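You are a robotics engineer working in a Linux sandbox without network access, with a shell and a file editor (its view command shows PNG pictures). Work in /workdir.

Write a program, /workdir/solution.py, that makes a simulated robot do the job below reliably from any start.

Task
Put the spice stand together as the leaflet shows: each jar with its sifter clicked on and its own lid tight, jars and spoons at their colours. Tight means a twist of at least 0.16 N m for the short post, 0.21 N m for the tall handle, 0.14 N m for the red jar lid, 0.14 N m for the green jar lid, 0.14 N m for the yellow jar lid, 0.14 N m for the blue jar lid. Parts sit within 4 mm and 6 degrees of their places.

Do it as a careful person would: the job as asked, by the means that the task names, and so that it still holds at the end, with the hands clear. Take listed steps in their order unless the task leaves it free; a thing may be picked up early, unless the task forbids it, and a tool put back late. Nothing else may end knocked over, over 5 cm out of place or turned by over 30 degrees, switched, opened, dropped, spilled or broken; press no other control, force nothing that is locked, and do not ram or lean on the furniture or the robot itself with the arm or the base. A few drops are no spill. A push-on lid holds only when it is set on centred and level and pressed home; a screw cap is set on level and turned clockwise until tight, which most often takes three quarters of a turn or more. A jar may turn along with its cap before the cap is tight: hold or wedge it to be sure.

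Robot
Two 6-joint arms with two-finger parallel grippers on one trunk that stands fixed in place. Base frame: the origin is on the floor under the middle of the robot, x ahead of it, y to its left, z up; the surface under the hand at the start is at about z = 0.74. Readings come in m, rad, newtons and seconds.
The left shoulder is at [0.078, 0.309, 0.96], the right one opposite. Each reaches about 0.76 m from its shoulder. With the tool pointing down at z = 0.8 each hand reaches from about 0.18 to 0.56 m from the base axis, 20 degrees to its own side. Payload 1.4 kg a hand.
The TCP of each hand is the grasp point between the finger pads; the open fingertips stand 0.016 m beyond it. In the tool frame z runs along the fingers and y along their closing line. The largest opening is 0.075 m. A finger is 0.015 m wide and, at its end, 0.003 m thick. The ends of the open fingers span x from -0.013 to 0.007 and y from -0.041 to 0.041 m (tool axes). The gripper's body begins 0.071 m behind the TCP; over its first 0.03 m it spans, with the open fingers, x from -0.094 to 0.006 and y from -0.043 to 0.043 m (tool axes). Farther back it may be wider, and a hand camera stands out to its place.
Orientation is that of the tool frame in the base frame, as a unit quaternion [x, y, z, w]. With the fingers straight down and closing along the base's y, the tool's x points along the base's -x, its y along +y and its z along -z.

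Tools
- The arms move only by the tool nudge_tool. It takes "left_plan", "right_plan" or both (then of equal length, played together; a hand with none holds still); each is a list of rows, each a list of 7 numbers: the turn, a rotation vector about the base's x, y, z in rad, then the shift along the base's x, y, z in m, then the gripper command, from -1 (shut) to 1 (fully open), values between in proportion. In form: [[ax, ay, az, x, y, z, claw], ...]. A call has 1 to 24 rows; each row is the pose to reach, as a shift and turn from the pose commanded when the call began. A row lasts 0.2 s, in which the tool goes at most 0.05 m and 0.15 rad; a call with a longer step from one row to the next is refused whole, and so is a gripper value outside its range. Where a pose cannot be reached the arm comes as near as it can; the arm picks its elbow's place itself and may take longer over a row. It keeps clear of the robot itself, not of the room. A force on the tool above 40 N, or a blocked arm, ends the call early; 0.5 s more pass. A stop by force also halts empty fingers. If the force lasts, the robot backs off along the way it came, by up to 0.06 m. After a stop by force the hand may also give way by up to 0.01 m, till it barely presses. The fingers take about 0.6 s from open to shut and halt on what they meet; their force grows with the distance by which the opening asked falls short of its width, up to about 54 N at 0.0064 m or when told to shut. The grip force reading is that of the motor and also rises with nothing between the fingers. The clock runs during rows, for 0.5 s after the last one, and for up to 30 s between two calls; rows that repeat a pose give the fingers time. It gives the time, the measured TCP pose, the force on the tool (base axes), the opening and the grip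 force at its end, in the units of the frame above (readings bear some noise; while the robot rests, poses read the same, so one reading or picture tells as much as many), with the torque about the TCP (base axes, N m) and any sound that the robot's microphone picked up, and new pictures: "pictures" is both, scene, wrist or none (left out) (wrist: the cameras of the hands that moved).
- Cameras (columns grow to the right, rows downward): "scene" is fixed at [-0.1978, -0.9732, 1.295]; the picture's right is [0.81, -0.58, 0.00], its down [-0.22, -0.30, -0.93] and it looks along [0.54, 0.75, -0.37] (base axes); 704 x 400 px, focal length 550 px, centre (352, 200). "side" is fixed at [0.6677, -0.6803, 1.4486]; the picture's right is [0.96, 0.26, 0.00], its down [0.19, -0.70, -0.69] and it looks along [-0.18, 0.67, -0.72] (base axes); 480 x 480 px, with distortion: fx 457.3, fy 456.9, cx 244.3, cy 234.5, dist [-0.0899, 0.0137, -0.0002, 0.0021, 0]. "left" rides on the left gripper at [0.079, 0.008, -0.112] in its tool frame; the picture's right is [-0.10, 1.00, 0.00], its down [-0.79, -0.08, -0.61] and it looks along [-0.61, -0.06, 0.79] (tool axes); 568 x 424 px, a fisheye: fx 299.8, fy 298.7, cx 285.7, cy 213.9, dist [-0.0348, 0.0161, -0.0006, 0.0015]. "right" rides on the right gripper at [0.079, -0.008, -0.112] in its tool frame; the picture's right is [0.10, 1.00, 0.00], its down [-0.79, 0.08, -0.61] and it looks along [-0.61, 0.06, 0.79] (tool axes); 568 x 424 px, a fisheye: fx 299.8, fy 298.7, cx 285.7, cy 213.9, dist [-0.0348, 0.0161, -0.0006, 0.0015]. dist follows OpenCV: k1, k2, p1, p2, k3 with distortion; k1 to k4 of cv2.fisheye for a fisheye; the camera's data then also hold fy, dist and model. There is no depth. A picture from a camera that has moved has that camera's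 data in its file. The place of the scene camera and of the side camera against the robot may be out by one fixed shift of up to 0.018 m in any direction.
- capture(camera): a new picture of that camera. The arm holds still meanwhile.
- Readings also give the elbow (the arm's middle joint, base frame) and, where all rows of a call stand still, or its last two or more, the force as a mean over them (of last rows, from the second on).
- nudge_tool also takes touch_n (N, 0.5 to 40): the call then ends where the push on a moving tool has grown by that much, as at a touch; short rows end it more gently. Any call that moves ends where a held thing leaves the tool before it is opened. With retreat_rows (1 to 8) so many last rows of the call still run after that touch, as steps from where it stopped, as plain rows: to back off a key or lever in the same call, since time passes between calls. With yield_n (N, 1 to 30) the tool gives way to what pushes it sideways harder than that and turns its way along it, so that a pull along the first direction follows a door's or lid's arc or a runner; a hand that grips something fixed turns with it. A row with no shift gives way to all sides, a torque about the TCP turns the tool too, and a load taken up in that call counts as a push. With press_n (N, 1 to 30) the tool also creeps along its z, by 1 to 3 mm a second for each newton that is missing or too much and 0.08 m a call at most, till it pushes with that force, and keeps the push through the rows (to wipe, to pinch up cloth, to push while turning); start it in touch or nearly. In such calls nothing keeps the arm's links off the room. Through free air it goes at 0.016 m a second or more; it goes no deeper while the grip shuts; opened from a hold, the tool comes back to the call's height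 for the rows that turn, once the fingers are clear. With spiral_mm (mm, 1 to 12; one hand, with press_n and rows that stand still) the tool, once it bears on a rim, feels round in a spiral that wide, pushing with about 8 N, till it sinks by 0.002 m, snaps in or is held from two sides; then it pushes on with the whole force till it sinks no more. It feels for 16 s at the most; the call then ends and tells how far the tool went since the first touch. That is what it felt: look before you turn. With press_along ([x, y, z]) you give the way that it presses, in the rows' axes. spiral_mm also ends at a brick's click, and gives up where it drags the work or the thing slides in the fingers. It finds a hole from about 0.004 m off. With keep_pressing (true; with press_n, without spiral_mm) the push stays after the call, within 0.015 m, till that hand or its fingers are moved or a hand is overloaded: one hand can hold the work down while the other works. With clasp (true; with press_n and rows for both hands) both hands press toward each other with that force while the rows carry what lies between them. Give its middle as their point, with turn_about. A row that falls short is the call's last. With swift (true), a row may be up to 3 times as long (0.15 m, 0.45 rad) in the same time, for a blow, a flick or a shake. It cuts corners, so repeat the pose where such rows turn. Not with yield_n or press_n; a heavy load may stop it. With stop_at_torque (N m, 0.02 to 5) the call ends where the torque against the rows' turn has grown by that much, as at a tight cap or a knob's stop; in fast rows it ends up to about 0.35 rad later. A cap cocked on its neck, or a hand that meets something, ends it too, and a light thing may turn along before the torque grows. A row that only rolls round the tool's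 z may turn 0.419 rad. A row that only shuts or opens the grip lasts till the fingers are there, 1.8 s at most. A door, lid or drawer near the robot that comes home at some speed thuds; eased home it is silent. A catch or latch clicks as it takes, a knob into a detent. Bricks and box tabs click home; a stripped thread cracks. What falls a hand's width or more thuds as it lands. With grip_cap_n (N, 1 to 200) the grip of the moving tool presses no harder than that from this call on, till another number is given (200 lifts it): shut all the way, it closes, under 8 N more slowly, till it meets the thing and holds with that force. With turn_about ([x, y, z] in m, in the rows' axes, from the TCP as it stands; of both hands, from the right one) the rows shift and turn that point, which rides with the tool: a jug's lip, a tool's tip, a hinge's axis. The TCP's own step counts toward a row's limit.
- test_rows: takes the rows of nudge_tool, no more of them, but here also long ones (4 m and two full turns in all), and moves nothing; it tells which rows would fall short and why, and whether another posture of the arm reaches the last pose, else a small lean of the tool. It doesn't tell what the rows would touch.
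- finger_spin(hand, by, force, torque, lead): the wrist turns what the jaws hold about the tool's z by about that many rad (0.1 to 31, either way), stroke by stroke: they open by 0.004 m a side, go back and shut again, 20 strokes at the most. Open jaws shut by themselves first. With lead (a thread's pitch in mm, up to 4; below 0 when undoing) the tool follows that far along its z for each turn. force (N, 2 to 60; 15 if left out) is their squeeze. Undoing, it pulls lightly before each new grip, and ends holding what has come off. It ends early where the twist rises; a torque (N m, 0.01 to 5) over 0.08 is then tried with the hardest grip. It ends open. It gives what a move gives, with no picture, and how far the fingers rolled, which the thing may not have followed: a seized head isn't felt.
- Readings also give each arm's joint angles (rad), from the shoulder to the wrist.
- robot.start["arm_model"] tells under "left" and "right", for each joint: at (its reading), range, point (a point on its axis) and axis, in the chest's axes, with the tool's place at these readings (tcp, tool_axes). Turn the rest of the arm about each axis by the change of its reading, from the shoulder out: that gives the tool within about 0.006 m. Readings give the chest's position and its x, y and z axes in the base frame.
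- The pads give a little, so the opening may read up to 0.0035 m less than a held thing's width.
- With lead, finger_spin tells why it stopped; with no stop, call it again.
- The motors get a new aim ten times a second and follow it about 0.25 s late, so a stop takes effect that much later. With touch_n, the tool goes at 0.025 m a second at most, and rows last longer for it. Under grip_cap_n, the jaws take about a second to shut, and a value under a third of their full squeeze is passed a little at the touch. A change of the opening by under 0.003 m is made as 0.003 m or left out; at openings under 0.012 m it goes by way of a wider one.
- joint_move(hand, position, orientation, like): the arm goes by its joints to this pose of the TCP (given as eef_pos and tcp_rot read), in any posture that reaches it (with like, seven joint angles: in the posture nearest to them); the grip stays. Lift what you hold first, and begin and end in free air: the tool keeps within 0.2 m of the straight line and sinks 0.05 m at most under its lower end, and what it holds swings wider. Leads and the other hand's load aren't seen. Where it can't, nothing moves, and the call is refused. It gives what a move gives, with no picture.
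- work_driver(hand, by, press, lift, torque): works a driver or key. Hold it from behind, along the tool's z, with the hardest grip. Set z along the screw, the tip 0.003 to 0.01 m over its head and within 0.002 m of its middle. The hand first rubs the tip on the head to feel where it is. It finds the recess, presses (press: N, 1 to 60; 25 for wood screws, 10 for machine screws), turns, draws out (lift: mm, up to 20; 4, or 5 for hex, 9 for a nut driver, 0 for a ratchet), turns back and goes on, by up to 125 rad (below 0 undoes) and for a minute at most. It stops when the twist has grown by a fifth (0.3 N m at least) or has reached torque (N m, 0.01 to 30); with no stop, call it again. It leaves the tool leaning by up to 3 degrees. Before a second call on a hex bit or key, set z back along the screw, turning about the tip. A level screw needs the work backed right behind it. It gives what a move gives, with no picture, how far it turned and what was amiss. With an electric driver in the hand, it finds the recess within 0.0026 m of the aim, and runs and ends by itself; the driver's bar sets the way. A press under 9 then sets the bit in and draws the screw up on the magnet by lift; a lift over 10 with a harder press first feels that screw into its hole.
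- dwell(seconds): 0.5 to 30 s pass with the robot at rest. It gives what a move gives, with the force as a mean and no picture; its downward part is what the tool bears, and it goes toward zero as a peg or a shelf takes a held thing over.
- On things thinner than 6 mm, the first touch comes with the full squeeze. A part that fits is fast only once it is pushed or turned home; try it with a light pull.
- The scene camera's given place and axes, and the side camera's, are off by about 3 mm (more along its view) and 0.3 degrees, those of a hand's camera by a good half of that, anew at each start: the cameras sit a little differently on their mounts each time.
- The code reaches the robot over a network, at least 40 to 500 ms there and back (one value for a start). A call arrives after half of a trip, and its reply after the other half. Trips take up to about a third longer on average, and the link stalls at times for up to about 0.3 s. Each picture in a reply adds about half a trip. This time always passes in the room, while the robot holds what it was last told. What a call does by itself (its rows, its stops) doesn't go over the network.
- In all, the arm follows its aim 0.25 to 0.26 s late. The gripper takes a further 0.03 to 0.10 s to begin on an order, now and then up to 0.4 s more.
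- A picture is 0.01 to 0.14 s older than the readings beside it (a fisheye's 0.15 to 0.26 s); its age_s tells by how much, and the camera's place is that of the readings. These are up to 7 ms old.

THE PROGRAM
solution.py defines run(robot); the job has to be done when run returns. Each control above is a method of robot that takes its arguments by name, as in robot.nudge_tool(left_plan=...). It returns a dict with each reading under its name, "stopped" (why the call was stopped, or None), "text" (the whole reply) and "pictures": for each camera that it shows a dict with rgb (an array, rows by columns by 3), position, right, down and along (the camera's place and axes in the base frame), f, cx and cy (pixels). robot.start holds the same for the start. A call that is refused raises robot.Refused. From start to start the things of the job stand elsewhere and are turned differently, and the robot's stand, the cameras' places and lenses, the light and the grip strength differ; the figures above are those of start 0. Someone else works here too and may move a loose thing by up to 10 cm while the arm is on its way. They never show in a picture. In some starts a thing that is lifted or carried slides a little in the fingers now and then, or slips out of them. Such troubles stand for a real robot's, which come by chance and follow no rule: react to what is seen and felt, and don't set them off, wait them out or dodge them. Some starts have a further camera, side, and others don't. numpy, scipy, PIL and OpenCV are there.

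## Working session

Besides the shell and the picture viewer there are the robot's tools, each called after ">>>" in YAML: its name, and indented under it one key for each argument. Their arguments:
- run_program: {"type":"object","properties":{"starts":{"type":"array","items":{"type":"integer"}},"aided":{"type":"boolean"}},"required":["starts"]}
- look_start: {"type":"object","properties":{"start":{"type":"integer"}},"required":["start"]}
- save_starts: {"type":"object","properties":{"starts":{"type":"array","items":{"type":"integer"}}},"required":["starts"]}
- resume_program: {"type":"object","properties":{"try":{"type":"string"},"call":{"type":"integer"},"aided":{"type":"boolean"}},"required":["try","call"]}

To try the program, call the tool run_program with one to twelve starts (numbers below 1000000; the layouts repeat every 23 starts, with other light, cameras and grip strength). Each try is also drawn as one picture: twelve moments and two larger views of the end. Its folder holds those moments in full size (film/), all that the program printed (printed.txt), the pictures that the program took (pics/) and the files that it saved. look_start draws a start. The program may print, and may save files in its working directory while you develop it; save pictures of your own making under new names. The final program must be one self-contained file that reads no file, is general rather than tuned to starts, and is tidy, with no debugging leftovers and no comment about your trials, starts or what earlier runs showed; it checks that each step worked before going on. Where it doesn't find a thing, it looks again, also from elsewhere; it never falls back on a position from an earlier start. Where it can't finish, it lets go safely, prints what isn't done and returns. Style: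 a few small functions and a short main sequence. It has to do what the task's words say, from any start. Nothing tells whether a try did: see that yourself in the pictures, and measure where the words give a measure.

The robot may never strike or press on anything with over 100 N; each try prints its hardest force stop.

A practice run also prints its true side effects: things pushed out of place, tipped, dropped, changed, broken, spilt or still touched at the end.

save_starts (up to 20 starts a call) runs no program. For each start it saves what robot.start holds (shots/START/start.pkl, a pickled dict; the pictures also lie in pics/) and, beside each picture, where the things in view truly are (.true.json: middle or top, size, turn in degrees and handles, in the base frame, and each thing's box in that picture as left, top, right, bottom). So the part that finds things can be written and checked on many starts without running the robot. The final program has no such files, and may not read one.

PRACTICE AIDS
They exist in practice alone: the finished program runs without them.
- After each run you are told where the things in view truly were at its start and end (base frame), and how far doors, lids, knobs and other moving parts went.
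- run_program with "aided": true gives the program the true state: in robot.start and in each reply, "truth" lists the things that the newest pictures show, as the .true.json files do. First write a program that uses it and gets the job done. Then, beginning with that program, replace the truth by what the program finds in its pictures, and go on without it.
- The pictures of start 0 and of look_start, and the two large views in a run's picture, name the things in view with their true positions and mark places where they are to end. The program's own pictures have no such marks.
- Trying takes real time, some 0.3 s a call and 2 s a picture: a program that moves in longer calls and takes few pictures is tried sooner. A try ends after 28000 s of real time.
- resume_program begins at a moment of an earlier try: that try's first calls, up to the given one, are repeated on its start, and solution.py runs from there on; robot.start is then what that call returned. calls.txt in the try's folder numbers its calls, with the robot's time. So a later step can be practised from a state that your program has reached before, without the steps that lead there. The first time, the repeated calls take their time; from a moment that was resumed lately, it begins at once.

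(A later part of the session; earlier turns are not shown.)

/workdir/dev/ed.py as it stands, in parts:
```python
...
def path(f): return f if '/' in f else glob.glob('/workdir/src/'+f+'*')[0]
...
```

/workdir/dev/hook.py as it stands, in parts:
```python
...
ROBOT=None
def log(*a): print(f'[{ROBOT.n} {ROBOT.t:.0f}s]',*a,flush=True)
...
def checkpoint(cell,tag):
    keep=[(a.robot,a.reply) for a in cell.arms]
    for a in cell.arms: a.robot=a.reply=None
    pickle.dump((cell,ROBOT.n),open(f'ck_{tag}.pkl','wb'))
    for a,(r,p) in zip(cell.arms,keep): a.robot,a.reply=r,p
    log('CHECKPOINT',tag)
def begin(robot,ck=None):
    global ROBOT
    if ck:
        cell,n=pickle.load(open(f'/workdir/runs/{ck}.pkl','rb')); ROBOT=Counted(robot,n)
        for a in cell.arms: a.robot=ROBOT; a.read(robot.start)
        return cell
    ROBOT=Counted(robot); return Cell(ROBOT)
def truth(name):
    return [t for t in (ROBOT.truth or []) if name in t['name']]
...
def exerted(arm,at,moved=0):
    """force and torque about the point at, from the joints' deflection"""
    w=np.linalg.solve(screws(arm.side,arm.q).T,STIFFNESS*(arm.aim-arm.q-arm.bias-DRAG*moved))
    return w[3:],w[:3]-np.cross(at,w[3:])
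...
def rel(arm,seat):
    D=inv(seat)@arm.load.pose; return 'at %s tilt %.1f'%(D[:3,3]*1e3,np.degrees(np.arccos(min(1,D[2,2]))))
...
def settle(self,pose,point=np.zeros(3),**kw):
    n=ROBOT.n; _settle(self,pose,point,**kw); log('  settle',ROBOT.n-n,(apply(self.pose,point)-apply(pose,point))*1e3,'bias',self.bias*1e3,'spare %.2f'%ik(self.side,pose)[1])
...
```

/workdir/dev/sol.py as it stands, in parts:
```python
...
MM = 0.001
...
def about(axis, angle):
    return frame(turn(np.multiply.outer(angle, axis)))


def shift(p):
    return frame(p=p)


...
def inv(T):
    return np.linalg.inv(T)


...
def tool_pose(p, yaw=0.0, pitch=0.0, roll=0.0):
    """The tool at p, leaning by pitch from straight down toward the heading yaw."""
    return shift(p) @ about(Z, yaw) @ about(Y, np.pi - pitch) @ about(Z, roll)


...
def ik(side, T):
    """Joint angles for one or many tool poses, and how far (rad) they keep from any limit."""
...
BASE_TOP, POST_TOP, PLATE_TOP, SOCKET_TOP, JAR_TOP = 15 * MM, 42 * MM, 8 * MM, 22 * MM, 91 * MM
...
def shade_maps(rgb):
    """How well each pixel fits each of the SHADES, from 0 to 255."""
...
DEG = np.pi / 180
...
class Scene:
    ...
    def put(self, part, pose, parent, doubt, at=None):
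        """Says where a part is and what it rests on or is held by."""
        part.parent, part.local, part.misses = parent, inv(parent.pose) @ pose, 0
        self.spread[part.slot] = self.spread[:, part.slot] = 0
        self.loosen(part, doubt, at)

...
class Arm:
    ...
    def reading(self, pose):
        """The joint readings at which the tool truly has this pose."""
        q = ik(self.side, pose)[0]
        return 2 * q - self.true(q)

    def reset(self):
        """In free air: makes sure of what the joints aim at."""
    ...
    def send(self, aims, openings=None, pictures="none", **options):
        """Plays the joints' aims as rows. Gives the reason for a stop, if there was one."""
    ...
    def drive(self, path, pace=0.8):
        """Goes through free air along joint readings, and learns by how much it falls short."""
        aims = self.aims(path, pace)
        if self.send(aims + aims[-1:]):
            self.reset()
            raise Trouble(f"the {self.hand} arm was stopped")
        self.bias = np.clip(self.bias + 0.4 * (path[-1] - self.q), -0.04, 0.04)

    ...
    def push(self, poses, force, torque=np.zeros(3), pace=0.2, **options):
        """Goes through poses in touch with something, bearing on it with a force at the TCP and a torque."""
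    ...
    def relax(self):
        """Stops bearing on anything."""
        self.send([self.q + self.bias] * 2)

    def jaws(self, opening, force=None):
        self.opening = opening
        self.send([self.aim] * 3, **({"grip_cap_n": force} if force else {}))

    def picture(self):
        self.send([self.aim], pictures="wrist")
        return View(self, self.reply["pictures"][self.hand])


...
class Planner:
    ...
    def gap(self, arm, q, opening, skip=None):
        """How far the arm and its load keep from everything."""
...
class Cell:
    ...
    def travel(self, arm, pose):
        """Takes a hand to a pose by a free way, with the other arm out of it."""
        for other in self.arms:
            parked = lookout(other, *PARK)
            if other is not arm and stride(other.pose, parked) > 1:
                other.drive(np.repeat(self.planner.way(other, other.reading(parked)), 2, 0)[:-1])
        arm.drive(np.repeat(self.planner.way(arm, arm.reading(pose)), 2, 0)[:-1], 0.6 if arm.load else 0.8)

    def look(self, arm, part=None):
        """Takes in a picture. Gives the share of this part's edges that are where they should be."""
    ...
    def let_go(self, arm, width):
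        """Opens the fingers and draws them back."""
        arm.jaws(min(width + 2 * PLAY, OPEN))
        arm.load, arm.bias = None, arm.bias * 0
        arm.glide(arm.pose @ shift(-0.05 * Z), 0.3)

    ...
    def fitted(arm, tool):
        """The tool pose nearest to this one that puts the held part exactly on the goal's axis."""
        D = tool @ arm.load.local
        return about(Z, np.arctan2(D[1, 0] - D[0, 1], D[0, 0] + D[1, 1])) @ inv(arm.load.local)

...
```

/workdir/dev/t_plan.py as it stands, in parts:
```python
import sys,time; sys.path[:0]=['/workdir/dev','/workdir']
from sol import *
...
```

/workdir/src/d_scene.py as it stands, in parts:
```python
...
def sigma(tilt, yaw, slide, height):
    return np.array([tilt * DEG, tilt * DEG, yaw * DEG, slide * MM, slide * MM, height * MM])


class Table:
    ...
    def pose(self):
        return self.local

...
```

View /workdir/pics/sheet.jpg

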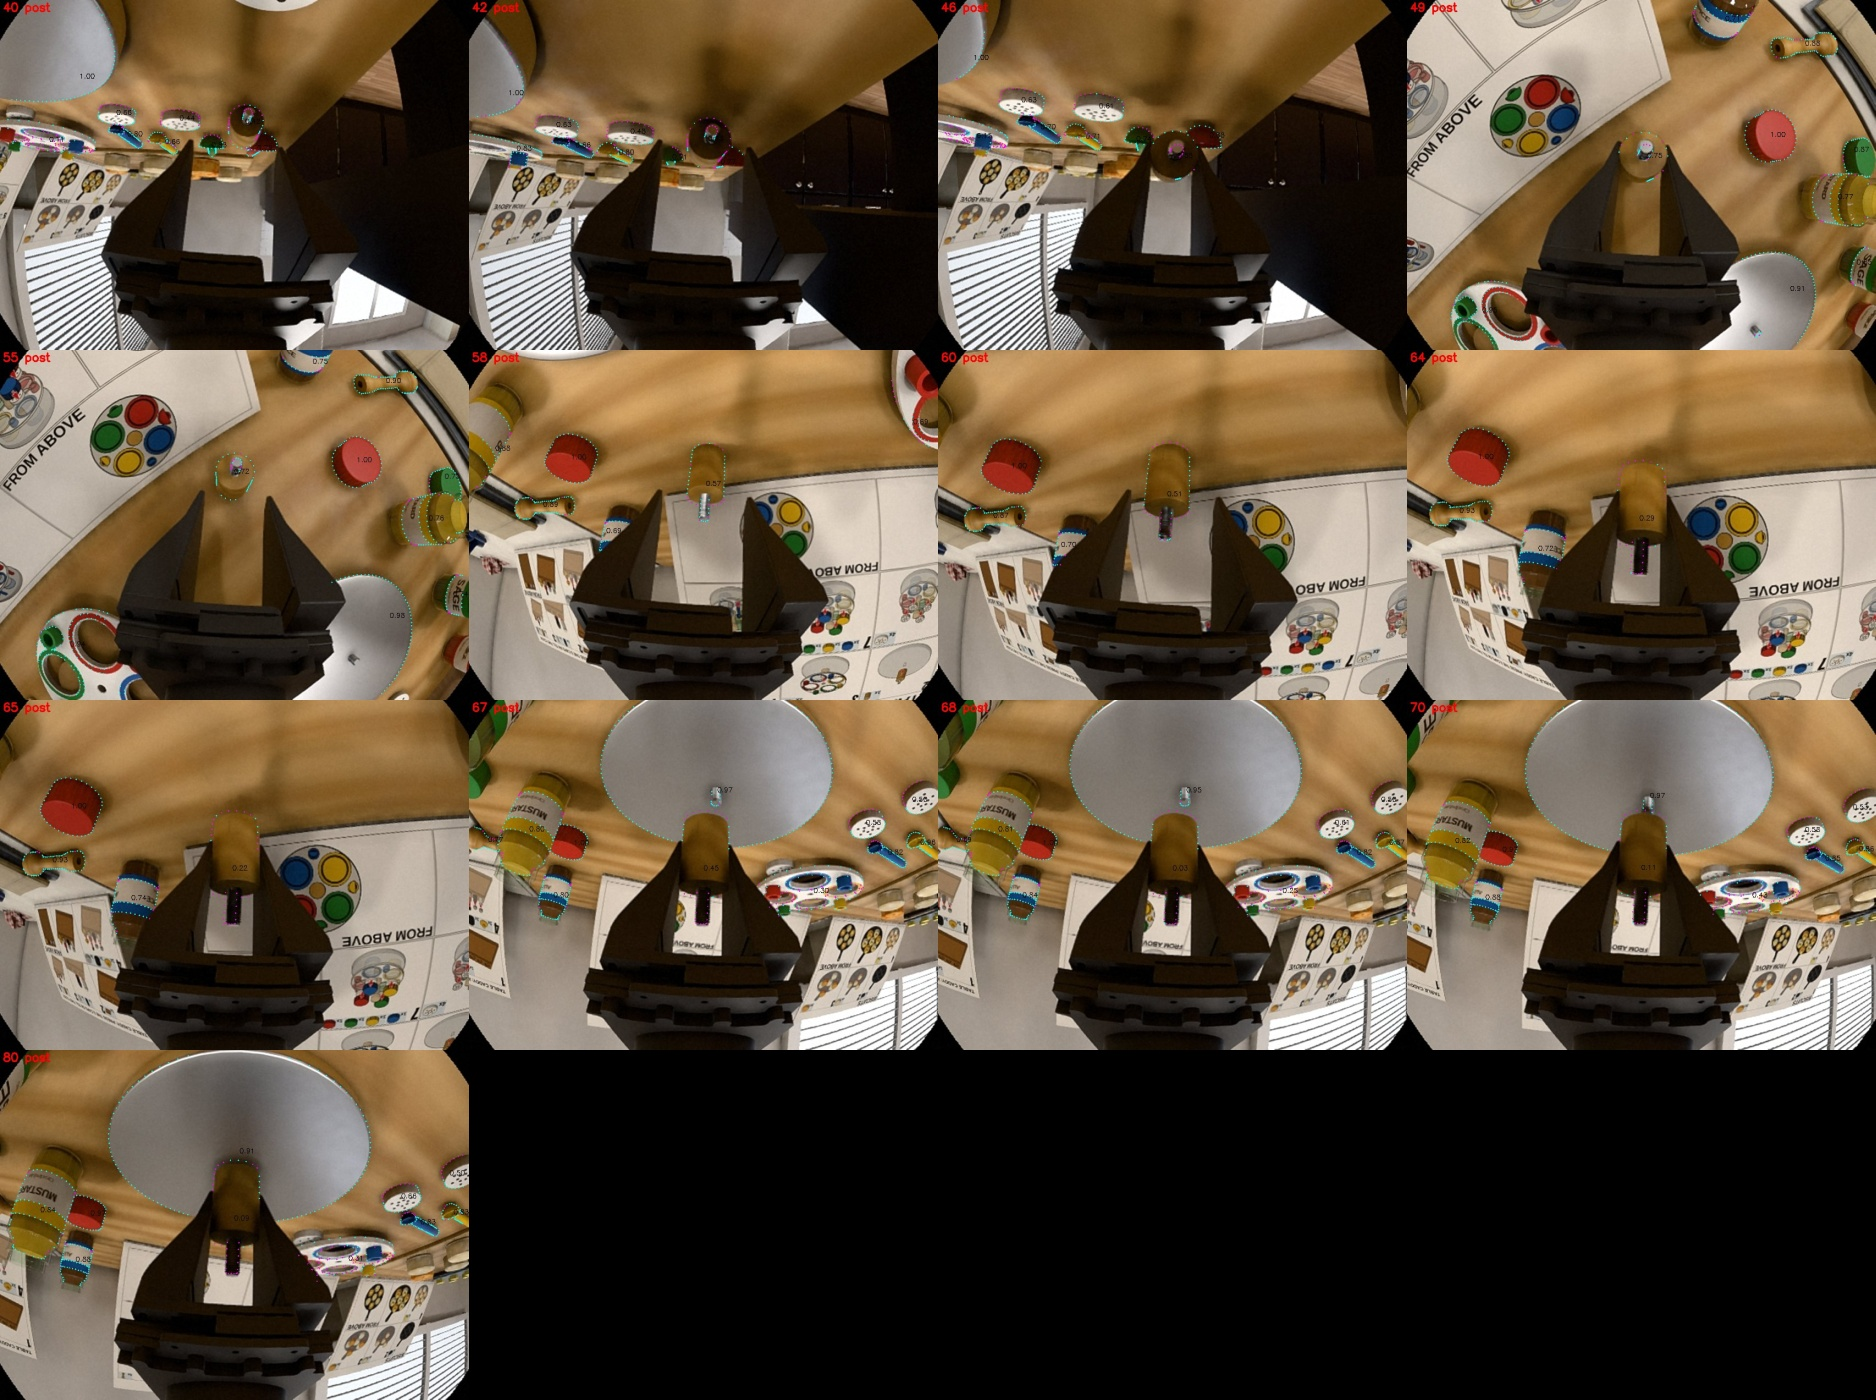

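```bash
cd /workdir && cat > solution.py <<'E'
import sys; sys.path.insert(0,'/workdir/dev')
from hook import *
import hook
def run(robot):
    c=begin(robot,'016_start22/ck_over'); sc=c.scene; arm=c.arms[1]; tool=c.tool
    seat=lambda:sc.base.pose@shift(BASE_TOP*Z)
    T=lambda h,a=0:seat()@shift(h*MM*Z)@about(Z,a)@c.fitted(arm,tool)
    for h,F in ((12,0),(9,1),(6,2),(3,3),(3,8),(3,3)):
        arm.push([T(h)],-F*Z); log(h,rel(arm,seat()),*exerted(arm,seat()[:3,3]))
    arm.relax(); sc.put(sc.post,seat()@shift(.006*Z),sc.base,sigma(1,0,.3,2)); c.let_go(arm,arm.width); c.look(arm,sc.post); log(sc.post.local[:3,3]*1e3,truth('post'),truth('base'))
    tool=shift(.028*Z)@tool_pose(np.zeros(3))
    a=np.arange(-180,180,5)*DEG; q,sp=ik(arm.side,sc.post.pose@about(Z,a)@tool); ok=sp>.12
    ok&=c.planner.gap(arm,q,.04,sc.post)>.001
    log(''.join('+' if o else '.' for o in ok))
    k=np.flatnonzero(ok&~np.roll(ok,-1))[0]; n=0
    while ok[(k-n)%72]: n+=1
    a0=a[k]; span=(n-1)*5*DEG; log(a0/DEG,span/DEG)
    frame0=sc.post.pose
    arm.opening=.04; c.travel(arm,frame0@about(Z,a0)@tool@shift(-.04*Z)); c.look(arm,sc.post)
    c.k=(frame0,a0,span,tool); checkpoint(c,'stroke')
    h=0;tot=0
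    for s in range(4):
        arm.settle(frame0@shift(h*Z)@about(Z,a0)@tool); arm.jaws(0,30); h=(inv(frame0)@arm.pose@inv(tool))[2,3]
        for b in np.arange(a0,a0-span,-15*DEG)[1:]:
            arm.push([frame0@shift(h*Z)@about(Z,x)@tool for x in np.linspace(b+10*DEG,b,3)],-5*Z); tot+=15
            D=inv(frame0)@arm.pose@inv(tool); h=D[2,3]; lag=(np.arctan2(D[1,0],D[0,0])-b+np.pi)%(2*np.pi)-np.pi
            F,M=exerted(arm,frame0[:3,3]); print(tot,D[:3,3]*1e3,'lag %.1f'%(lag/DEG),'Mz %.2f'%M[2],arm.reply['right_moment'][2],F,round(arm.gap*1e3,1))
            if lag>3*DEG: break
        arm.relax(); arm.jaws(.04); arm.picture(); log(truth('post'),truth('base'))
        if lag>3*DEG: break
        arm.drive([arm.reading(frame0@shift(h*Z)@about(Z,x)@tool) for x in np.linspace(b,a0,20)])
E
```

```text
(no output)
```

>>> resume_program:
  try: "016_start22"
  call: 74
  aided: true

```text
start 22: the program ran to its end; ended at 391 s after 105 calls; force stops 0; side effects: none; picture: runs/017_start22/film.png
truly, at the start (base frame, m): spice stand base middle [0.375, -0.095, 0.754], turned -93.0 degrees; holder plate middle [0.507, 0.104, 0.763], turned -90.0 degrees; paprika spice jar middle [0.212, -0.213, 0.785], turned -95.0 degrees; red measuring spoon middle [0.217, 0.148, 0.746], turned 176.0 degrees; sage spice jar middle [0.311, -0.237, 0.785], turned 127.0 degrees; green measuring spoon middle [0.274, 0.172, 0.746], turned 176.0 degrees; mustard spice jar middle [0.427, -0.233, 0.785], turned -91.0 degrees; yellow measuring spoon middle [0.338, 0.17, 0.745], turned 180.0 degrees; allspice spice jar middle [0.627, -0.26, 0.785], turned 142.0 degrees; blue measuring spoon middle [0.381, 0.137, 0.745], turned 177.0 degrees; short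 post middle [0.236, 0.044, 0.753], turned -91.0 degrees; tall handle middle [0.551, -0.352, 0.753], turned -21.0 degrees; white sifter middle [0.236, -0.101, 0.744], turned -105.0 degrees; red jar lid middle [0.511, -0.224, 0.75], turned 113.0 degrees; white sifter middle [0.297, 0.07, 0.744], turned 21.0 degrees; green jar lid middle [0.408, -0.321, 0.75], turned 84.0 degrees
truly, at the end (base frame, m): spice stand base middle [0.375, -0.095, 0.754], turned -93.0 degrees; holder plate middle [0.507, 0.104, 0.763], turned -90.0 degrees; paprika spice jar middle [0.212, -0.213, 0.785], turned -95.0 degrees; red measuring spoon middle [0.217, 0.148, 0.746], turned 176.0 degrees; sage spice jar middle [0.311, -0.237, 0.785], turned 127.0 degrees; green measuring spoon middle [0.274, 0.172, 0.746], turned 176.0 degrees; mustard spice jar middle [0.427, -0.233, 0.785], turned -91.0 degrees; yellow measuring spoon middle [0.338, 0.17, 0.745], turned 180.0 degrees; allspice spice jar middle [0.627, -0.26, 0.785], turned 142.0 degrees; blue measuring spoon middle [0.381, 0.137, 0.745], turned 177.0 degrees; short post middle [0.375, -0.095, 0.788], turned -10.0 degrees; tall handle middle [0.551, -0.352, 0.753], turned -21.0 degrees; white sifter middle [0.236, -0.101, 0.744], turned -105.0 degrees; red jar lid middle [0.511, -0.224, 0.75], turned 113.0 degrees; white sifter middle [0.297, 0.07, 0.744], turned 21.0 degrees; green jar lid middle [0.408, -0.321, 0.75], turned 84.0 degrees
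8
510 [ 2.3  0.3 -7.2] lag -0.0 Mz -0.12 0.05 [ 1.9 -0.3 -6.5] 25.8
525 [ 2.5  0.3 -7.6] lag 0.2 Mz -0.10 0.12 [ 0.3 -1.5 -6.3] 25.8
540 [ 2.6  0.4 -7.5] lag 0.4 Mz -0.14 0.06 [ 0.7 -1.1 -6.4] 25.8
555 [ 2.9  0.3 -7.6] lag 0.3 Mz -0.09 0.09 [-2.2 -3.2 -6.4] 25.8
570 [ 2.9  0.6 -7.6] lag 0.3 Mz -0.12 0.04 [-10.6  -8.5  -5.1] 25.8
585 [ 3.7  1.1 -8.5] lag 0.4 Mz -0.31 0.09 [-14.5 -10.2  -3.9] 25.8
600 [ 3.7  0.7 -8.6] lag 0.5 Mz -0.54 0.07 [-17.1 -11.1  -3.7] 25.8
615 [ 3.7  0.3 -8.7] lag 0.4 Mz -0.69 0.1 [-16.8 -10.2  -3.6] 25.8
630 [ 3.8  0.5 -8.9] lag 0.3 Mz -0.77 0.08 [-16.4  -9.6  -3.5] 25.8
645 [ 3.6  0.2 -9.1] lag 0.5 Mz -0.84 0.09 [-15.6  -8.7  -3.4] 25.8
660 [ 3.4 -0.1 -9.1] lag 0.4 Mz -0.78 0.07 [-13.9  -7.8  -3.5] 25.8
675 [ 3.4 -0.3 -9.4] lag 0.7 Mz -0.78 0.08 [-13.4  -5.2  -3.1] 25.8
[155 331s] [{'name': 'short post', 'centre': [0.375, -0.095, 0.789], 'size': [0.027, 0.027, 0.06], 'yaw': -145.0, 'tilt': 0, 'foot_top_z': [0.759, 0.819]}] [{'name': 'spice stand base', 'centre': [0.375, -0.095, 0.754], 'size': [0.164, 0.164, 0.028], 'yaw': -93.0, 'tilt': 0, 'foot_top_z': [0.74, 0.768]}]
[158 342s]   settle 1 [-0.   0.4  0.8] bias [ 4.5  1.2 -6.2  6.9 -2.  -4.8] spare 0.15
690 [ 1.2  0.3 -7.5] lag 0.0 Mz -0.35 0.09 [ 4.4  4.9 -5.7] 25.8
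705 [ 1.4  0.6 -7.8] lag 0.3 Mz -0.45 0.06 [ 5.5  5.  -6.6] 25.8
720 [ 2.   0.6 -7.7] lag 0.1 Mz -0.14 0.06 [ 1.9  0.3 -6.6] 25.8
735 [ 2.3  1.  -8.1] lag 0.1 Mz -0.09 0.07 [ 1.  -0.9 -6.3] 25.8
750 [ 2.5  1.1 -8.2] lag 0.1 Mz -0.05 0.04 [-0.2 -1.7 -6.4] 25.8
765 [ 3.   1.1 -8.3] lag 0.2 Mz -0.12 0.11 [ 0.8 -1.  -6.4] 25.8
780 [ 2.8  1.3 -8.3] lag 0.3 Mz -0.12 0.07 [-0.2 -1.1 -6.4] 25.8
795 [ 3.1  1.1 -8.1] lag 0.5 Mz -0.16 0.06 [-9.5 -7.2 -5.1] 25.8
810 [ 4.   1.  -8.8] lag 0.1 Mz -0.27 0.08 [-14.2  -9.9  -3.9] 25.8
825 [ 4.3  0.9 -9.2] lag 0.5 Mz -0.59 0.05 [-19.7 -12.6  -3.6] 25.8
840 [ 4.3  0.4 -9.2] lag 0.4 Mz -0.87 0.11 [-22.3 -12.9  -3.6] 25.8
855 [ 4.1 -0.2 -9.3] lag 0.3 Mz -0.70 0.08 [-14.4  -8.4  -3.5] 25.8
870 [ 4.  -0.5 -9.4] lag 0.4 Mz -0.70 0.11 [-12.7  -7.3  -3.4] 25.8
885 [ 3.5 -1.  -9.7] lag 0.8 Mz -0.98 0.12 [-16.1  -8.   -2.9] 25.8
900 [ 3.5 -0.9 -9.9] lag 0.2 Mz -0.77 0.03 [-14.3  -5.6  -2.9] 25.8
[177 381s] [{'name': 'short post', 'centre': [0.375, -0.095, 0.788], 'size': [0.027, 0.027, 0.06], 'yaw': -10.0, 'tilt': 0, 'foot_top_z': [0.758, 0.818]}] [{'name': 'spice stand base', 'centre': [0.375, -0.095, 0.754], 'size': [0.164, 0.164, 0.028], 'yaw': -93.0, 'tilt': 0, 'foot_top_z': [0.74, 0.768]}]
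```

```bash
cd /workdir && head -50 runs/017_start22/printed.txt | cut -c1-260
```

```text
[75 162s] 12 at [ 0.1  0.4 13. ] tilt 0.4 [ 2.8  3.1 -5.1] [-0.6  0.4 -0.1]
[76 163s] 9 at [ 0.2  0.3 11.9] tilt 0.1 [ 6.8  6.3 -6.7] [-1.3  1.4 -0.3]
[77 164s] 6 at [ 1.   0.4 11.1] tilt 0.1 [  2.2   1.7 -11.9] [-0.  -0.4 -0. ]
[78 166s] 3 at [1.4 0.5 9.8] tilt 0.1 [  3.8   1.7 -14.7] [ 0.  -0.1  0.1]
[79 167s] 3 at [3.4 1.8 3.3] tilt 0.7 [  1.3   0.2 -14.4] [ 0.2 -0.4 -0. ]
[80 169s] 3 at [2.  1.3 4.4] tilt 0.5 [ 6.6  4.6 -8.5] [-1.   1.1 -0.2]
[84 175s]   look post 0.63 moved [ 0.1 -0.  -0.5] 0.1deg low: plate 0.37
[84 175s] [-0.   0.  20.5] [{'name': 'short post', 'centre': [0.375, -0.095, 0.791], 'size': [0.027, 0.027, 0.06], 'yaw': 166.0, 'tilt': 0, 'foot_top_z': [0.761, 0.821]}] [{'name': 'spice stand base', 'centre': [0.375, -0.095, 0.754], 'size': [0.164, 0.164, 0.
[84 175s] +++++++++++++++++++++++++++++++.........................++++++++++++++++
[84 175s] -29.999999999999996 230.0
[87 184s]   look post 0.67 moved [ 0.1 -0.1 -0.2] 0.3deg low:
[87 184s] CHECKPOINT stroke
[89 188s]   settle 2 [-0.1  0.5  0.5] bias [ 6.5  1.9 -4.3  5.1 -4.  -4.2] spare 0.15
15 [ 1.2 -0.3 -0.9] lag -0.1 Mz -0.24 0.07 [ 3.   3.1 -6.5] 25.8
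30 [ 1.7  0.  -1.4] lag -0.2 Mz -0.28 0.07 [ 4.2  2.9 -6.4] 25.8
45 [ 2.3 -0.3 -1.6] lag 0.3 Mz -0.31 0.08 [ 4.7  2.9 -6.3] 25.8
60 [ 2.2  0.4 -1.5] lag 0.1 Mz -0.15 0.08 [ 2.  -0.1 -6.5] 25.8
75 [ 2.7  0.5 -1.7] lag 0.6 Mz -0.32 0.08 [ 4.5  1.7 -6.3] 25.8
90 [ 2.9  0.6 -1.8] lag 0.3 Mz -0.04 0.1 [-2.3 -3.8 -6.4] 25.8
105 [ 3.1  0.5 -1.9] lag 0.3 Mz -0.06 0.03 [-4.  -4.7 -6.4] 25.8
120 [ 3.2  0.7 -2. ] lag 0.2 Mz -0.09 0.09 [-12.   -9.6  -5.3] 25.8
135 [ 3.8  1.1 -2.7] lag 0.5 Mz -0.31 0.12 [-15.  -10.9  -4.2] 25.8
150 [ 3.9  0.7 -2.8] lag 0.6 Mz -0.53 0.08 [-16.4 -10.8  -4. ] 25.8
165 [ 4.1 -0.1 -2.7] lag 0.4 Mz -0.71 0.12 [-17.8 -11.2  -4.1] 25.8
180 [ 4.  -0.  -3.3] lag 0.7 Mz -0.97 0.11 [-19.8 -11.3  -3.6] 25.8
195 [ 3.7 -0.2 -3.5] lag 0.4 Mz -0.77 0.09 [-14.2  -8.   -3.6] 25.8
210 [ 3.6 -0.2 -3.6] lag 0.7 Mz -0.78 0.09 [-12.4  -6.3  -3.5] 25.8
225 [ 3.  -0.4 -3.6] lag 0.3 Mz -0.75 0.07 [-14.   -6.2  -3.5] 25.8
[108 227s] [{'name': 'short post', 'centre': [0.375, -0.095, 0.79], 'size': [0.027, 0.027, 0.06], 'yaw': -58.0, 'tilt': 0, 'foot_top_z': [0.76, 0.82]}] [{'name': 'spice stand base', 'centre': [0.375, -0.095, 0.754], 'size': [0.164, 0.164, 0.028], 'yaw': -93.0,
[112 239s]   settle 2 [ 0.3  0.7 -0.1] bias [ 5.2  1.7 -4.5  6.7 -3.7 -5.5] spare 0.15
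240 [ 1.1 -0.  -4.3] lag -0.0 Mz -0.40 0.05 [ 5.1  5.  -6.5] 25.8
255 [ 1.8  0.2 -4.5] lag 0.2 Mz -0.35 0.05 [ 4.5  3.5 -6.6] 25.8
270 [ 2.   0.4 -5.1] lag 0.2 Mz -0.26 0.09 [ 3.4  2.1 -6.2] 25.8
285 [ 2.4  0.7 -5. ] lag 0.2 Mz -0.10 0.05 [ 0.6 -1.1 -6.6] 25.8
300 [ 2.6  0.7 -5.2] lag 0.5 Mz -0.19 0.06 [ 1.7 -0.2 -6.3] 25.8
315 [ 2.7  0.8 -5.2] lag 0.3 Mz -0.15 0.06 [ 1.3 -0.4 -6.4] 25.8
330 [ 3.2  0.7 -5.4] lag 0.1 Mz -0.05 0.08 [-3.1 -3.7 -6.3] 25.8
345 [ 3.3  0.7 -5.3] lag 0.5 Mz -0.14 0.06 [-11.5  -8.9  -5.2] 25.8
360 [ 4.1  1.  -6. ] lag 0.4 Mz -0.33 0.11 [-17.1 -12.1  -4.1] 25.8
375 [ 4.2  0.9 -6.3] lag 0.5 Mz -0.55 0.06 [-17.8 -11.5  -3.8] 25.8
390 [ 4.2  0.5 -6.5] lag 0.6 Mz -0.81 0.05 [-19.9 -11.8  -3.7] 25.8
405 [ 4.1  0.1 -6.6] lag 0.8 Mz -0.93 0.04 [-18.3 -10.4  -3.6] 25.8
420 [ 3.7 -0.3 -6.7] lag 0.5 Mz -0.81 0.1 [-14.8  -8.3  -3.5] 25.8
435 [ 3.6 -0.6 -6.8] lag 0.3 Mz -0.73 0.04 [-13.2  -7.5  -3.5] 25.8
450 [ 3.3 -1.  -7. ] lag 0.4 Mz -0.67 0.09 [-12.1  -4.8  -3.2] 25.8
[131 278s] [{'name': 'short post', 'centre': [0.375, -0.095, 0.79], 'size': [0.027, 0.027, 0.06], 'yaw': 78.0, 'tilt': 0, 'foot_top_z': [0.76, 0.82]}] [{'name': 'spice stand base', 'centre': [0.375, -0.095, 0.754], 'size': [0.164, 0.164, 0.028], 'yaw': -93.0, 
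[136 291s]   settle 3 [0.1 0.2 0.3] bias [ 5.4  0.6 -5.1  5.7 -0.5 -4.3] spare 0.15
465 [ 1.6 -0.1 -7. ] lag -0.1 Mz -0.40 0.07 [ 4.9  5.2 -6.1] 25.8
480 [ 1.7  0.1 -7.2] lag -0.4 Mz -0.07 0.11 [ 1.5  1.  -6.6] 25.8
495 [ 2.   0.  -7.1] lag 0.2 Mz -0.33 0.04 [ 4.6  2.9 -6.7] 25.8
```

```bash
cd /workdir && cat > solution.py <<'E'
import sys; sys.path.insert(0,'/workdir/dev')
from hook import *
import hook
def tr():
    p,b=truth('post')[0],truth('base')[0]; return p['foot_top_z'][0],p['yaw'],b['yaw'],b['centre'][:2]
def run(robot):
    c=begin(robot,'017_start22/ck_stroke'); sc=c.scene; arm=c.arms[1]; hook.ROBOT.n=177
    frame0,a0,span,tool=c.k; arm.opening=.04; arm.reset()
    P=lambda a,h=-.003:frame0@shift(h*Z)@about(Z,a)@tool
    b=a0-225*DEG
    for s in range(8):
        arm.drive([arm.reading(P(x)) for x in np.linspace(b,a0,20)])
        arm.settle(P(a0)); arm.jaws(0,30)
        why=arm.push([P(x) for x in np.linspace(a0,a0-225*DEG,46)],-3*Z,stop_at_torque=.2)
        D=inv(frame0)@arm.pose@inv(tool); b=a0-(a0-np.arctan2(D[1,0],D[0,0])+.2)%(2*np.pi)+.2
        log(s,why,'turned %.0f'%((a0-b)/DEG),D[:3,3]*1e3,arm.reply['right_moment'],arm.reply['right_force'])
        if why: break
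        arm.relax(); arm.jaws(.04); arm.picture(); log(tr())
    arm.aim=arm.q; arm.send([arm.q],[0],pictures='wrist'); log(tr(),arm.reply['right_moment'])
    c.k=(frame0,a0,b,tool); checkpoint(c,'tight')
E
```

```text
(no output)
```

>>> resume_program:
  try: "017_start22"
  call: 177
  aided: true

```text
start 22: the program ran to its end; ended at 499 s after 40 calls; force stops 0; side effects: sc post is still touched; picture: runs/018_start22/film.png
truly, at the start (base frame, m): spice stand base middle [0.375, -0.095, 0.754], turned -93.0 degrees; holder plate middle [0.507, 0.104, 0.763], turned -90.0 degrees; paprika spice jar middle [0.212, -0.213, 0.785], turned -95.0 degrees; red measuring spoon middle [0.217, 0.148, 0.746], turned 176.0 degrees; sage spice jar middle [0.311, -0.237, 0.785], turned 127.0 degrees; green measuring spoon middle [0.274, 0.172, 0.746], turned 176.0 degrees; mustard spice jar middle [0.427, -0.233, 0.785], turned -91.0 degrees; yellow measuring spoon middle [0.338, 0.17, 0.745], turned 180.0 degrees; allspice spice jar middle [0.627, -0.26, 0.785], turned 142.0 degrees; blue measuring spoon middle [0.381, 0.137, 0.745], turned 177.0 degrees; short post middle [0.236, 0.044, 0.753], turned -91.0 degrees; tall handle middle [0.551, -0.352, 0.753], turned -21.0 degrees; white sifter middle [0.236, -0.101, 0.744], turned -105.0 degrees; red jar lid middle [0.511, -0.224, 0.75], turned 113.0 degrees; white sifter middle [0.297, 0.07, 0.744], turned 21.0 degrees; green jar lid middle [0.408, -0.321, 0.75], turned 84.0 degrees
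truly, at the end (base frame, m): spice stand base middle [0.375, -0.095, 0.754], turned -93.0 degrees; holder plate middle [0.507, 0.104, 0.763], turned -90.0 degrees; paprika spice jar middle [0.212, -0.213, 0.785], turned -95.0 degrees; red measuring spoon middle [0.217, 0.148, 0.746], turned 176.0 degrees; sage spice jar middle [0.311, -0.237, 0.785], turned 127.0 degrees; green measuring spoon middle [0.274, 0.172, 0.746], turned 176.0 degrees; mustard spice jar middle [0.427, -0.233, 0.785], turned -91.0 degrees; yellow measuring spoon middle [0.338, 0.17, 0.745], turned 180.0 degrees; allspice spice jar middle [0.627, -0.26, 0.785], turned 142.0 degrees; blue measuring spoon middle [0.381, 0.137, 0.745], turned 177.0 degrees; short post middle [0.375, -0.095, 0.786], turned 166.0 degrees; tall handle middle [0.551, -0.352, 0.753], turned -21.0 degrees; white sifter middle [0.236, -0.101, 0.744], turned -105.0 degrees; red jar lid middle [0.511, -0.224, 0.75], turned 113.0 degrees; white sifter middle [0.297, 0.07, 0.744], turned 21.0 degrees; green jar lid middle [0.408, -0.321, 0.75], turned 84.0 degrees
[186 399s]   settle 6 [-1.7 -2.  -1.1] bias [ 0.8 -1.1 -3.3  1.6  0.7 -1.3] spare 0.15
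[189 414s] 0 None turned 224 [ 3.6 -2.5 -5.3] [-0.16, 0.24, 0.05] [4.3, 3.1, 1.1]
[192 418s] (0.757, 126.0, -93.0, [0.375, -0.095])
[195 429s]   settle 1 [-0.5 -0.  -0.9] bias [ 0.1 -3.4 -3.2  1.5  1.9 -0.1] spare 0.15
[199 445s] 1 None turned 224 [ 3.3 -1.5 -5.2] [-0.13, 0.03, 0.07] [3.6, 2.9, -0.8]
[202 449s] (0.756, -98.0, -93.0, [0.375, -0.095])
[205 460s]   settle 1 [-0.3 -0.3 -0.3] bias [ 0.3 -3.1 -4.4  2.   1.5 -1.3] spare 0.15
[208 478s] 2 None turned 223 [ 3.1 -1.3 -5.7] [-0.04, 0.1, 0.19] [3.4, 1.6, 0.3]
[211 481s] (0.756, 166.0, -93.0, [0.375, -0.095])
[214 492s]   settle 1 [ 0.2 -0.4 -0.3] bias [ 0.7 -3.6 -3.9 -0.6  0.  -1.5] spare 0.15
[216 497s]   robot: stopped in row 6 (right hand): the torque grew by the amount asked; the commanded pose is now the measured one
[216 497s] 3 stopped in row 6 (right hand): the torque grew by the amount asked; the commanded pose is now the measured one turned 17 [ 0.9 -0.1 -2.5] [0.01, -0.15, -0.07] [1.1, 1.4, 0.6]
[217 498s] (0.756, 166.0, -93.0, [0.375, -0.095]) [0.04, -0.1, -0.04]
[217 498s] CHECKPOINT tight
```

```bash
cd /workdir && cat > solution.py <<'E'
import sys; sys.path.insert(0,'/workdir/dev')
from hook import *
import hook
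def tr():
    p,b=truth('post')[0],truth('base')[0]; return p['foot_top_z'][0],p['yaw'],b['yaw'],b['centre'][:2]
def run(robot):
    c=begin(robot,'018_start22/ck_tight'); sc=c.scene; arm=c.arms[1]
    frame0,a0,b,tool=c.k
    P=lambda a,h=-.003:frame0@shift(h*Z)@about(Z,a)@tool
    def yaw():
        D=inv(frame0)@arm.pose@inv(tool); return np.arctan2(D[1,0],D[0,0])
    a=a0-50*DEG
    for grip,press in ((15,0),(30,0),(60,0),(60,15)):
        arm.jaws(.04); arm.drive([arm.reading(P(x)) for x in np.linspace(yaw(),a,8)]); arm.settle(P(a)); arm.jaws(0,grip); arm.send([arm.aim]*3)
        print('grip',grip,press,arm.reply['right_grasp_force'],arm.gap,arm.reply['right_moment'])
        for d in (1,2,3,4,6,8,12,16):
            arm.push([P(a-d*DEG)],-press*Z); m=arm.reply['right_moment'][2]
            print('  ',d,'hand %.1f'%((a-yaw())/DEG),'Mz',m,'j6 %.0f'%((arm.aim-arm.q-arm.bias)[5]*1e3),arm.reply['right_force'])
        arm.picture(); log(tr(),arm.reply['right_moment'][2]); arm.relax()
E
```

```text
(no output)
```

>>> resume_program:
  try: "018_start22"
  call: 217
  aided: true

```text
start 22: the program ran to its end; ended at 597 s after 67 calls; force stops 0; side effects: sc post is still touched; picture: runs/019_start22/film.png
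truly, at the start (base frame, m): spice stand base middle [0.375, -0.095, 0.754], turned -93.0 degrees; holder plate middle [0.507, 0.104, 0.763], turned -90.0 degrees; paprika spice jar middle [0.212, -0.213, 0.785], turned -95.0 degrees; red measuring spoon middle [0.217, 0.148, 0.746], turned 176.0 degrees; sage spice jar middle [0.311, -0.237, 0.785], turned 127.0 degrees; green measuring spoon middle [0.274, 0.172, 0.746], turned 176.0 degrees; mustard spice jar middle [0.427, -0.233, 0.785], turned -91.0 degrees; yellow measuring spoon middle [0.338, 0.17, 0.745], turned 180.0 degrees; allspice spice jar middle [0.627, -0.26, 0.785], turned 142.0 degrees; blue measuring spoon middle [0.381, 0.137, 0.745], turned 177.0 degrees; short post middle [0.236, 0.044, 0.753], turned -91.0 degrees; tall handle middle [0.551, -0.352, 0.753], turned -21.0 degrees; white sifter middle [0.236, -0.101, 0.744], turned -105.0 degrees; red jar lid middle [0.511, -0.224, 0.75], turned 113.0 degrees; white sifter middle [0.297, 0.07, 0.744], turned 21.0 degrees; green jar lid middle [0.408, -0.321, 0.75], turned 84.0 degrees
truly, at the end (base frame, m): spice stand base middle [0.375, -0.095, 0.754], turned -93.0 degrees; holder plate middle [0.507, 0.104, 0.763], turned -90.0 degrees; paprika spice jar middle [0.212, -0.213, 0.785], turned -95.0 degrees; red measuring spoon middle [0.217, 0.148, 0.746], turned 176.0 degrees; sage spice jar middle [0.311, -0.237, 0.785], turned 127.0 degrees; green measuring spoon middle [0.274, 0.172, 0.746], turned 176.0 degrees; mustard spice jar middle [0.427, -0.233, 0.785], turned -91.0 degrees; yellow measuring spoon middle [0.338, 0.17, 0.745], turned 180.0 degrees; allspice spice jar middle [0.627, -0.26, 0.785], turned 142.0 degrees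; blue measuring spoon middle [0.381, 0.137, 0.745], turned 177.0 degrees; short post middle [0.375, -0.095, 0.786], turned 166.0 degrees; tall handle middle [0.551, -0.352, 0.753], turned -21.0 degrees; white sifter middle [0.236, -0.101, 0.744], turned -105.0 degrees; red jar lid middle [0.511, -0.224, 0.75], turned 113.0 degrees; white sifter middle [0.297, 0.07, 0.744], turned 21.0 degrees; green jar lid middle [0.408, -0.321, 0.75], turned 84.0 degrees
[221 505s]   settle 2 [ 0.1  0.3 -0. ] bias [ -1.7   2.5 -11.2  11.    1.5   5.8] spare 0.61
grip 15 0 13.7 0.026 [0.1, -0.05, 0.01]
   1 hand 0.4 Mz 0.11 j6 15 [2.8, 3.4, 1.4]
   2 hand 0.8 Mz 0.19 j6 26 [-3.1, -2.3, 2.1]
   3 hand 1.7 Mz 0.2 j6 27 [-4.0, -2.4, 1.4]
   4 hand 3.0 Mz 0.22 j6 22 [-5.0, -1.7, 0.1]
   6 hand 4.7 Mz 0.19 j6 26 [-3.3, -1.4, 0.0]
   8 hand 6.9 Mz 0.16 j6 21 [-4.9, -2.6, 1.7]
   12 hand 10.9 Mz 0.16 j6 20 [-4.9, -2.3, 0.7]
   16 hand 14.7 Mz 0.18 j6 25 [-3.7, -2.8, 0.9]
[232 521s] (0.756, 166.0, -93.0, [0.375, -0.095]) 0.16
[237 529s]   settle 2 [-0.4 -0.   0.3] bias [ -1.6   1.  -12.   11.7   1.5   5.7] spare 0.61
grip 30 0 30.2 0.0256 [-0.1, 0.03, -0.03]
   1 hand 0.1 Mz 0.15 j6 20 [-5.7, -4.1, 0.2]
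   2 hand 0.7 Mz 0.3 j6 26 [-4.5, -3.3, 1.2]
   3 hand 1.0 Mz 0.37 j6 38 [-4.8, -2.1, 0.4]
   4 hand 1.6 Mz 0.4 j6 45 [-3.7, -2.0, 0.7]
   6 hand 3.8 Mz 0.38 j6 40 [-5.7, -3.0, 1.2]
   8 hand 6.1 Mz 0.34 j6 33 [-3.7, 0.0, 1.2]
   12 hand 10.7 Mz 0.23 j6 22 [-3.6, -2.5, -1.2]
   16 hand 14.1 Mz 0.31 j6 34 [-3.9, -1.8, 0.4]
[248 545s] (0.756, 166.0, -93.0, [0.375, -0.095]) 0.31
[257 558s]   settle 6 [0.3 0.5 1.1] bias [ -1.1   2.3 -11.    9.3   2.5   5.2] spare 0.61
grip 60 0 52.1 0.0256 [0.04, 0.03, 0.01]
   1 hand -0.1 Mz 0.21 j6 22 [-3.9, -3.7, 0.7]
   2 hand 0.0 Mz 0.38 j6 37 [-3.7, -1.6, 2.4]
   3 hand 0.3 Mz 0.53 j6 49 [-4.1, -3.0, 1.8]
   4 hand 0.8 Mz 0.53 j6 57 [-5.8, -3.4, 0.4]
   6 hand 2.9 Mz 0.51 j6 54 [-3.5, -2.5, 3.1]
   8 hand 5.1 Mz 0.48 j6 51 [-3.9, -2.0, 2.4]
   12 hand 9.6 Mz 0.33 j6 42 [-3.5, -3.3, 1.2]
   16 hand 13.6 Mz 0.41 j6 40 [-1.7, -0.8, 3.3]
[268 573s] (0.756, 166.0, -93.0, [0.375, -0.095]) 0.42
[272 580s]   settle 1 [ 0.1 -0.4  0.9] bias [ -1.8   1.4 -12.2   9.7   0.2   6.6] spare 0.61
grip 60 15 52.1 0.0256 [-0.09, -0.03, -0.01]
   1 hand 0.1 Mz 0.3 j6 24 [-4.8, -3.4, 14.3]
   2 hand 0.4 Mz 0.39 j6 36 [-4.1, -1.9, 15.0]
   3 hand 0.7 Mz 0.45 j6 50 [-1.9, -1.2, 13.5]
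   4 hand 1.5 Mz 0.49 j6 52 [-3.4, -2.7, 15.3]
   6 hand 3.4 Mz 0.42 j6 51 [-4.3, -2.1, 14.6]
   8 hand 5.5 Mz 0.38 j6 46 [-2.8, -0.6, 14.2]
   12 hand 10.3 Mz 0.24 j6 31 [-3.0, -2.3, 14.0]
   16 hand 13.8 Mz 0.32 j6 41 [-0.7, -0.8, 11.5]
[283 596s] (0.756, 166.0, -93.0, [0.375, -0.095]) 0.38
```

```bash
cd /workdir
ls runs/016_start22/pics | head -80 | tr '\n' ' '; python3 - <<'E'
import sys; sys.path[:0]=['/workdir/dev']
from sol import *
import glob
fs=sorted(glob.glob('/workdir/runs/016_start22/pics/*right.png'))
print(len(fs))
rows=[]
for f in [fs[-1],fs[-4],fs[-8],fs[-12]]:
    rgb=cv2.imread(f)[...,::-1].copy(); S=shade_maps(rgb)
    crop=lambda a:cv2.resize(a[60:300,160:480],None,fx=1.5,fy=1.5,interpolation=cv2.INTER_CUBIC)
    g=(255*(rgb/255.)**.6).astype(np.uint8)
    rows.append(np.hstack([crop(g[...,::-1]),crop(cv2.cvtColor(S[...,5].copy(),cv2.COLOR_GRAY2BGR)),crop(cv2.cvtColor(S[...,4].copy(),cv2.COLOR_GRAY2BGR))]))
    print(f,[rgb[y,285].tolist() for y in range(140,270,12)])
cv2.imwrite('/workdir/pics/a.jpg',np.vstack(rows))
E
```

```text
000_left.json 000_left.png 000_right.json 000_right.png 000_scene.json 000_scene.png 000_side.json 000_side.png 007_left.json 007_left.png 010_left.json 010_left.png 013_left.json 013_left.png 015_left.json 015_left.png 018_left.json 018_left.png 021_left.json 021_left.png 024_left.json 024_left.png 026_left.json 026_left.png 031_right.json 031_right.png 033_right.json 033_right.png 036_right.json 036_right.png 038_right.json 038_right.png 041_right.json 041_right.png 044_right.json 044_right.png 047_right.json 047_right.png 049_right.json 049_right.png 054_right.json 054_right.png 056_right.json 056_right.png 061_right.json 061_right.png 065_right.json 065_right.png 073_right.json 073_right.png 077_right.json 077_right.png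 079_right.json 079_right.png 084_right.json 084_right.png 085_right.json 085_right.png 087_right.json 087_right.png 089_right.json 089_right.png 091_right.json 091_right.png 102_right.json 102_right.png 22
/workdir/runs/016_start22/pics/102_right.png [[59, 38, 4], [69, 48, 8], [63, 38, 2], [64, 38, 4], [68, 44, 1], [66, 39, 3], [63, 39, 3], [14, 8, 0], [12, 5, 0], [25, 14, 6], [14, 6, 0]]
/workdir/runs/016_start22/pics/087_right.png [[110, 71, 12], [114, 80, 20], [96, 61, 5], [97, 61, 7], [98, 63, 6], [88, 55, 2], [78, 47, 0], [26, 16, 0], [20, 8, 3], [14, 8, 3], [17, 10, 0]]
/workdir/runs/016_start22/pics/077_right.png [[115, 74, 13], [117, 78, 12], [134, 92, 33], [235, 230, 229], [202, 198, 195], [197, 192, 192], [152, 139, 123], [151, 138, 122], [156, 142, 126], [169, 153, 137], [180, 167, 151]]
/workdir/runs/016_start22/pics/056_right.png [[45, 27, 2], [25, 12, 0], [49, 36, 19], [32, 15, 1], [49, 29, 4], [150, 115, 71], [190, 157, 115], [130, 117, 95], [123, 114, 104], [130, 121, 112], [145, 135, 126]]
```

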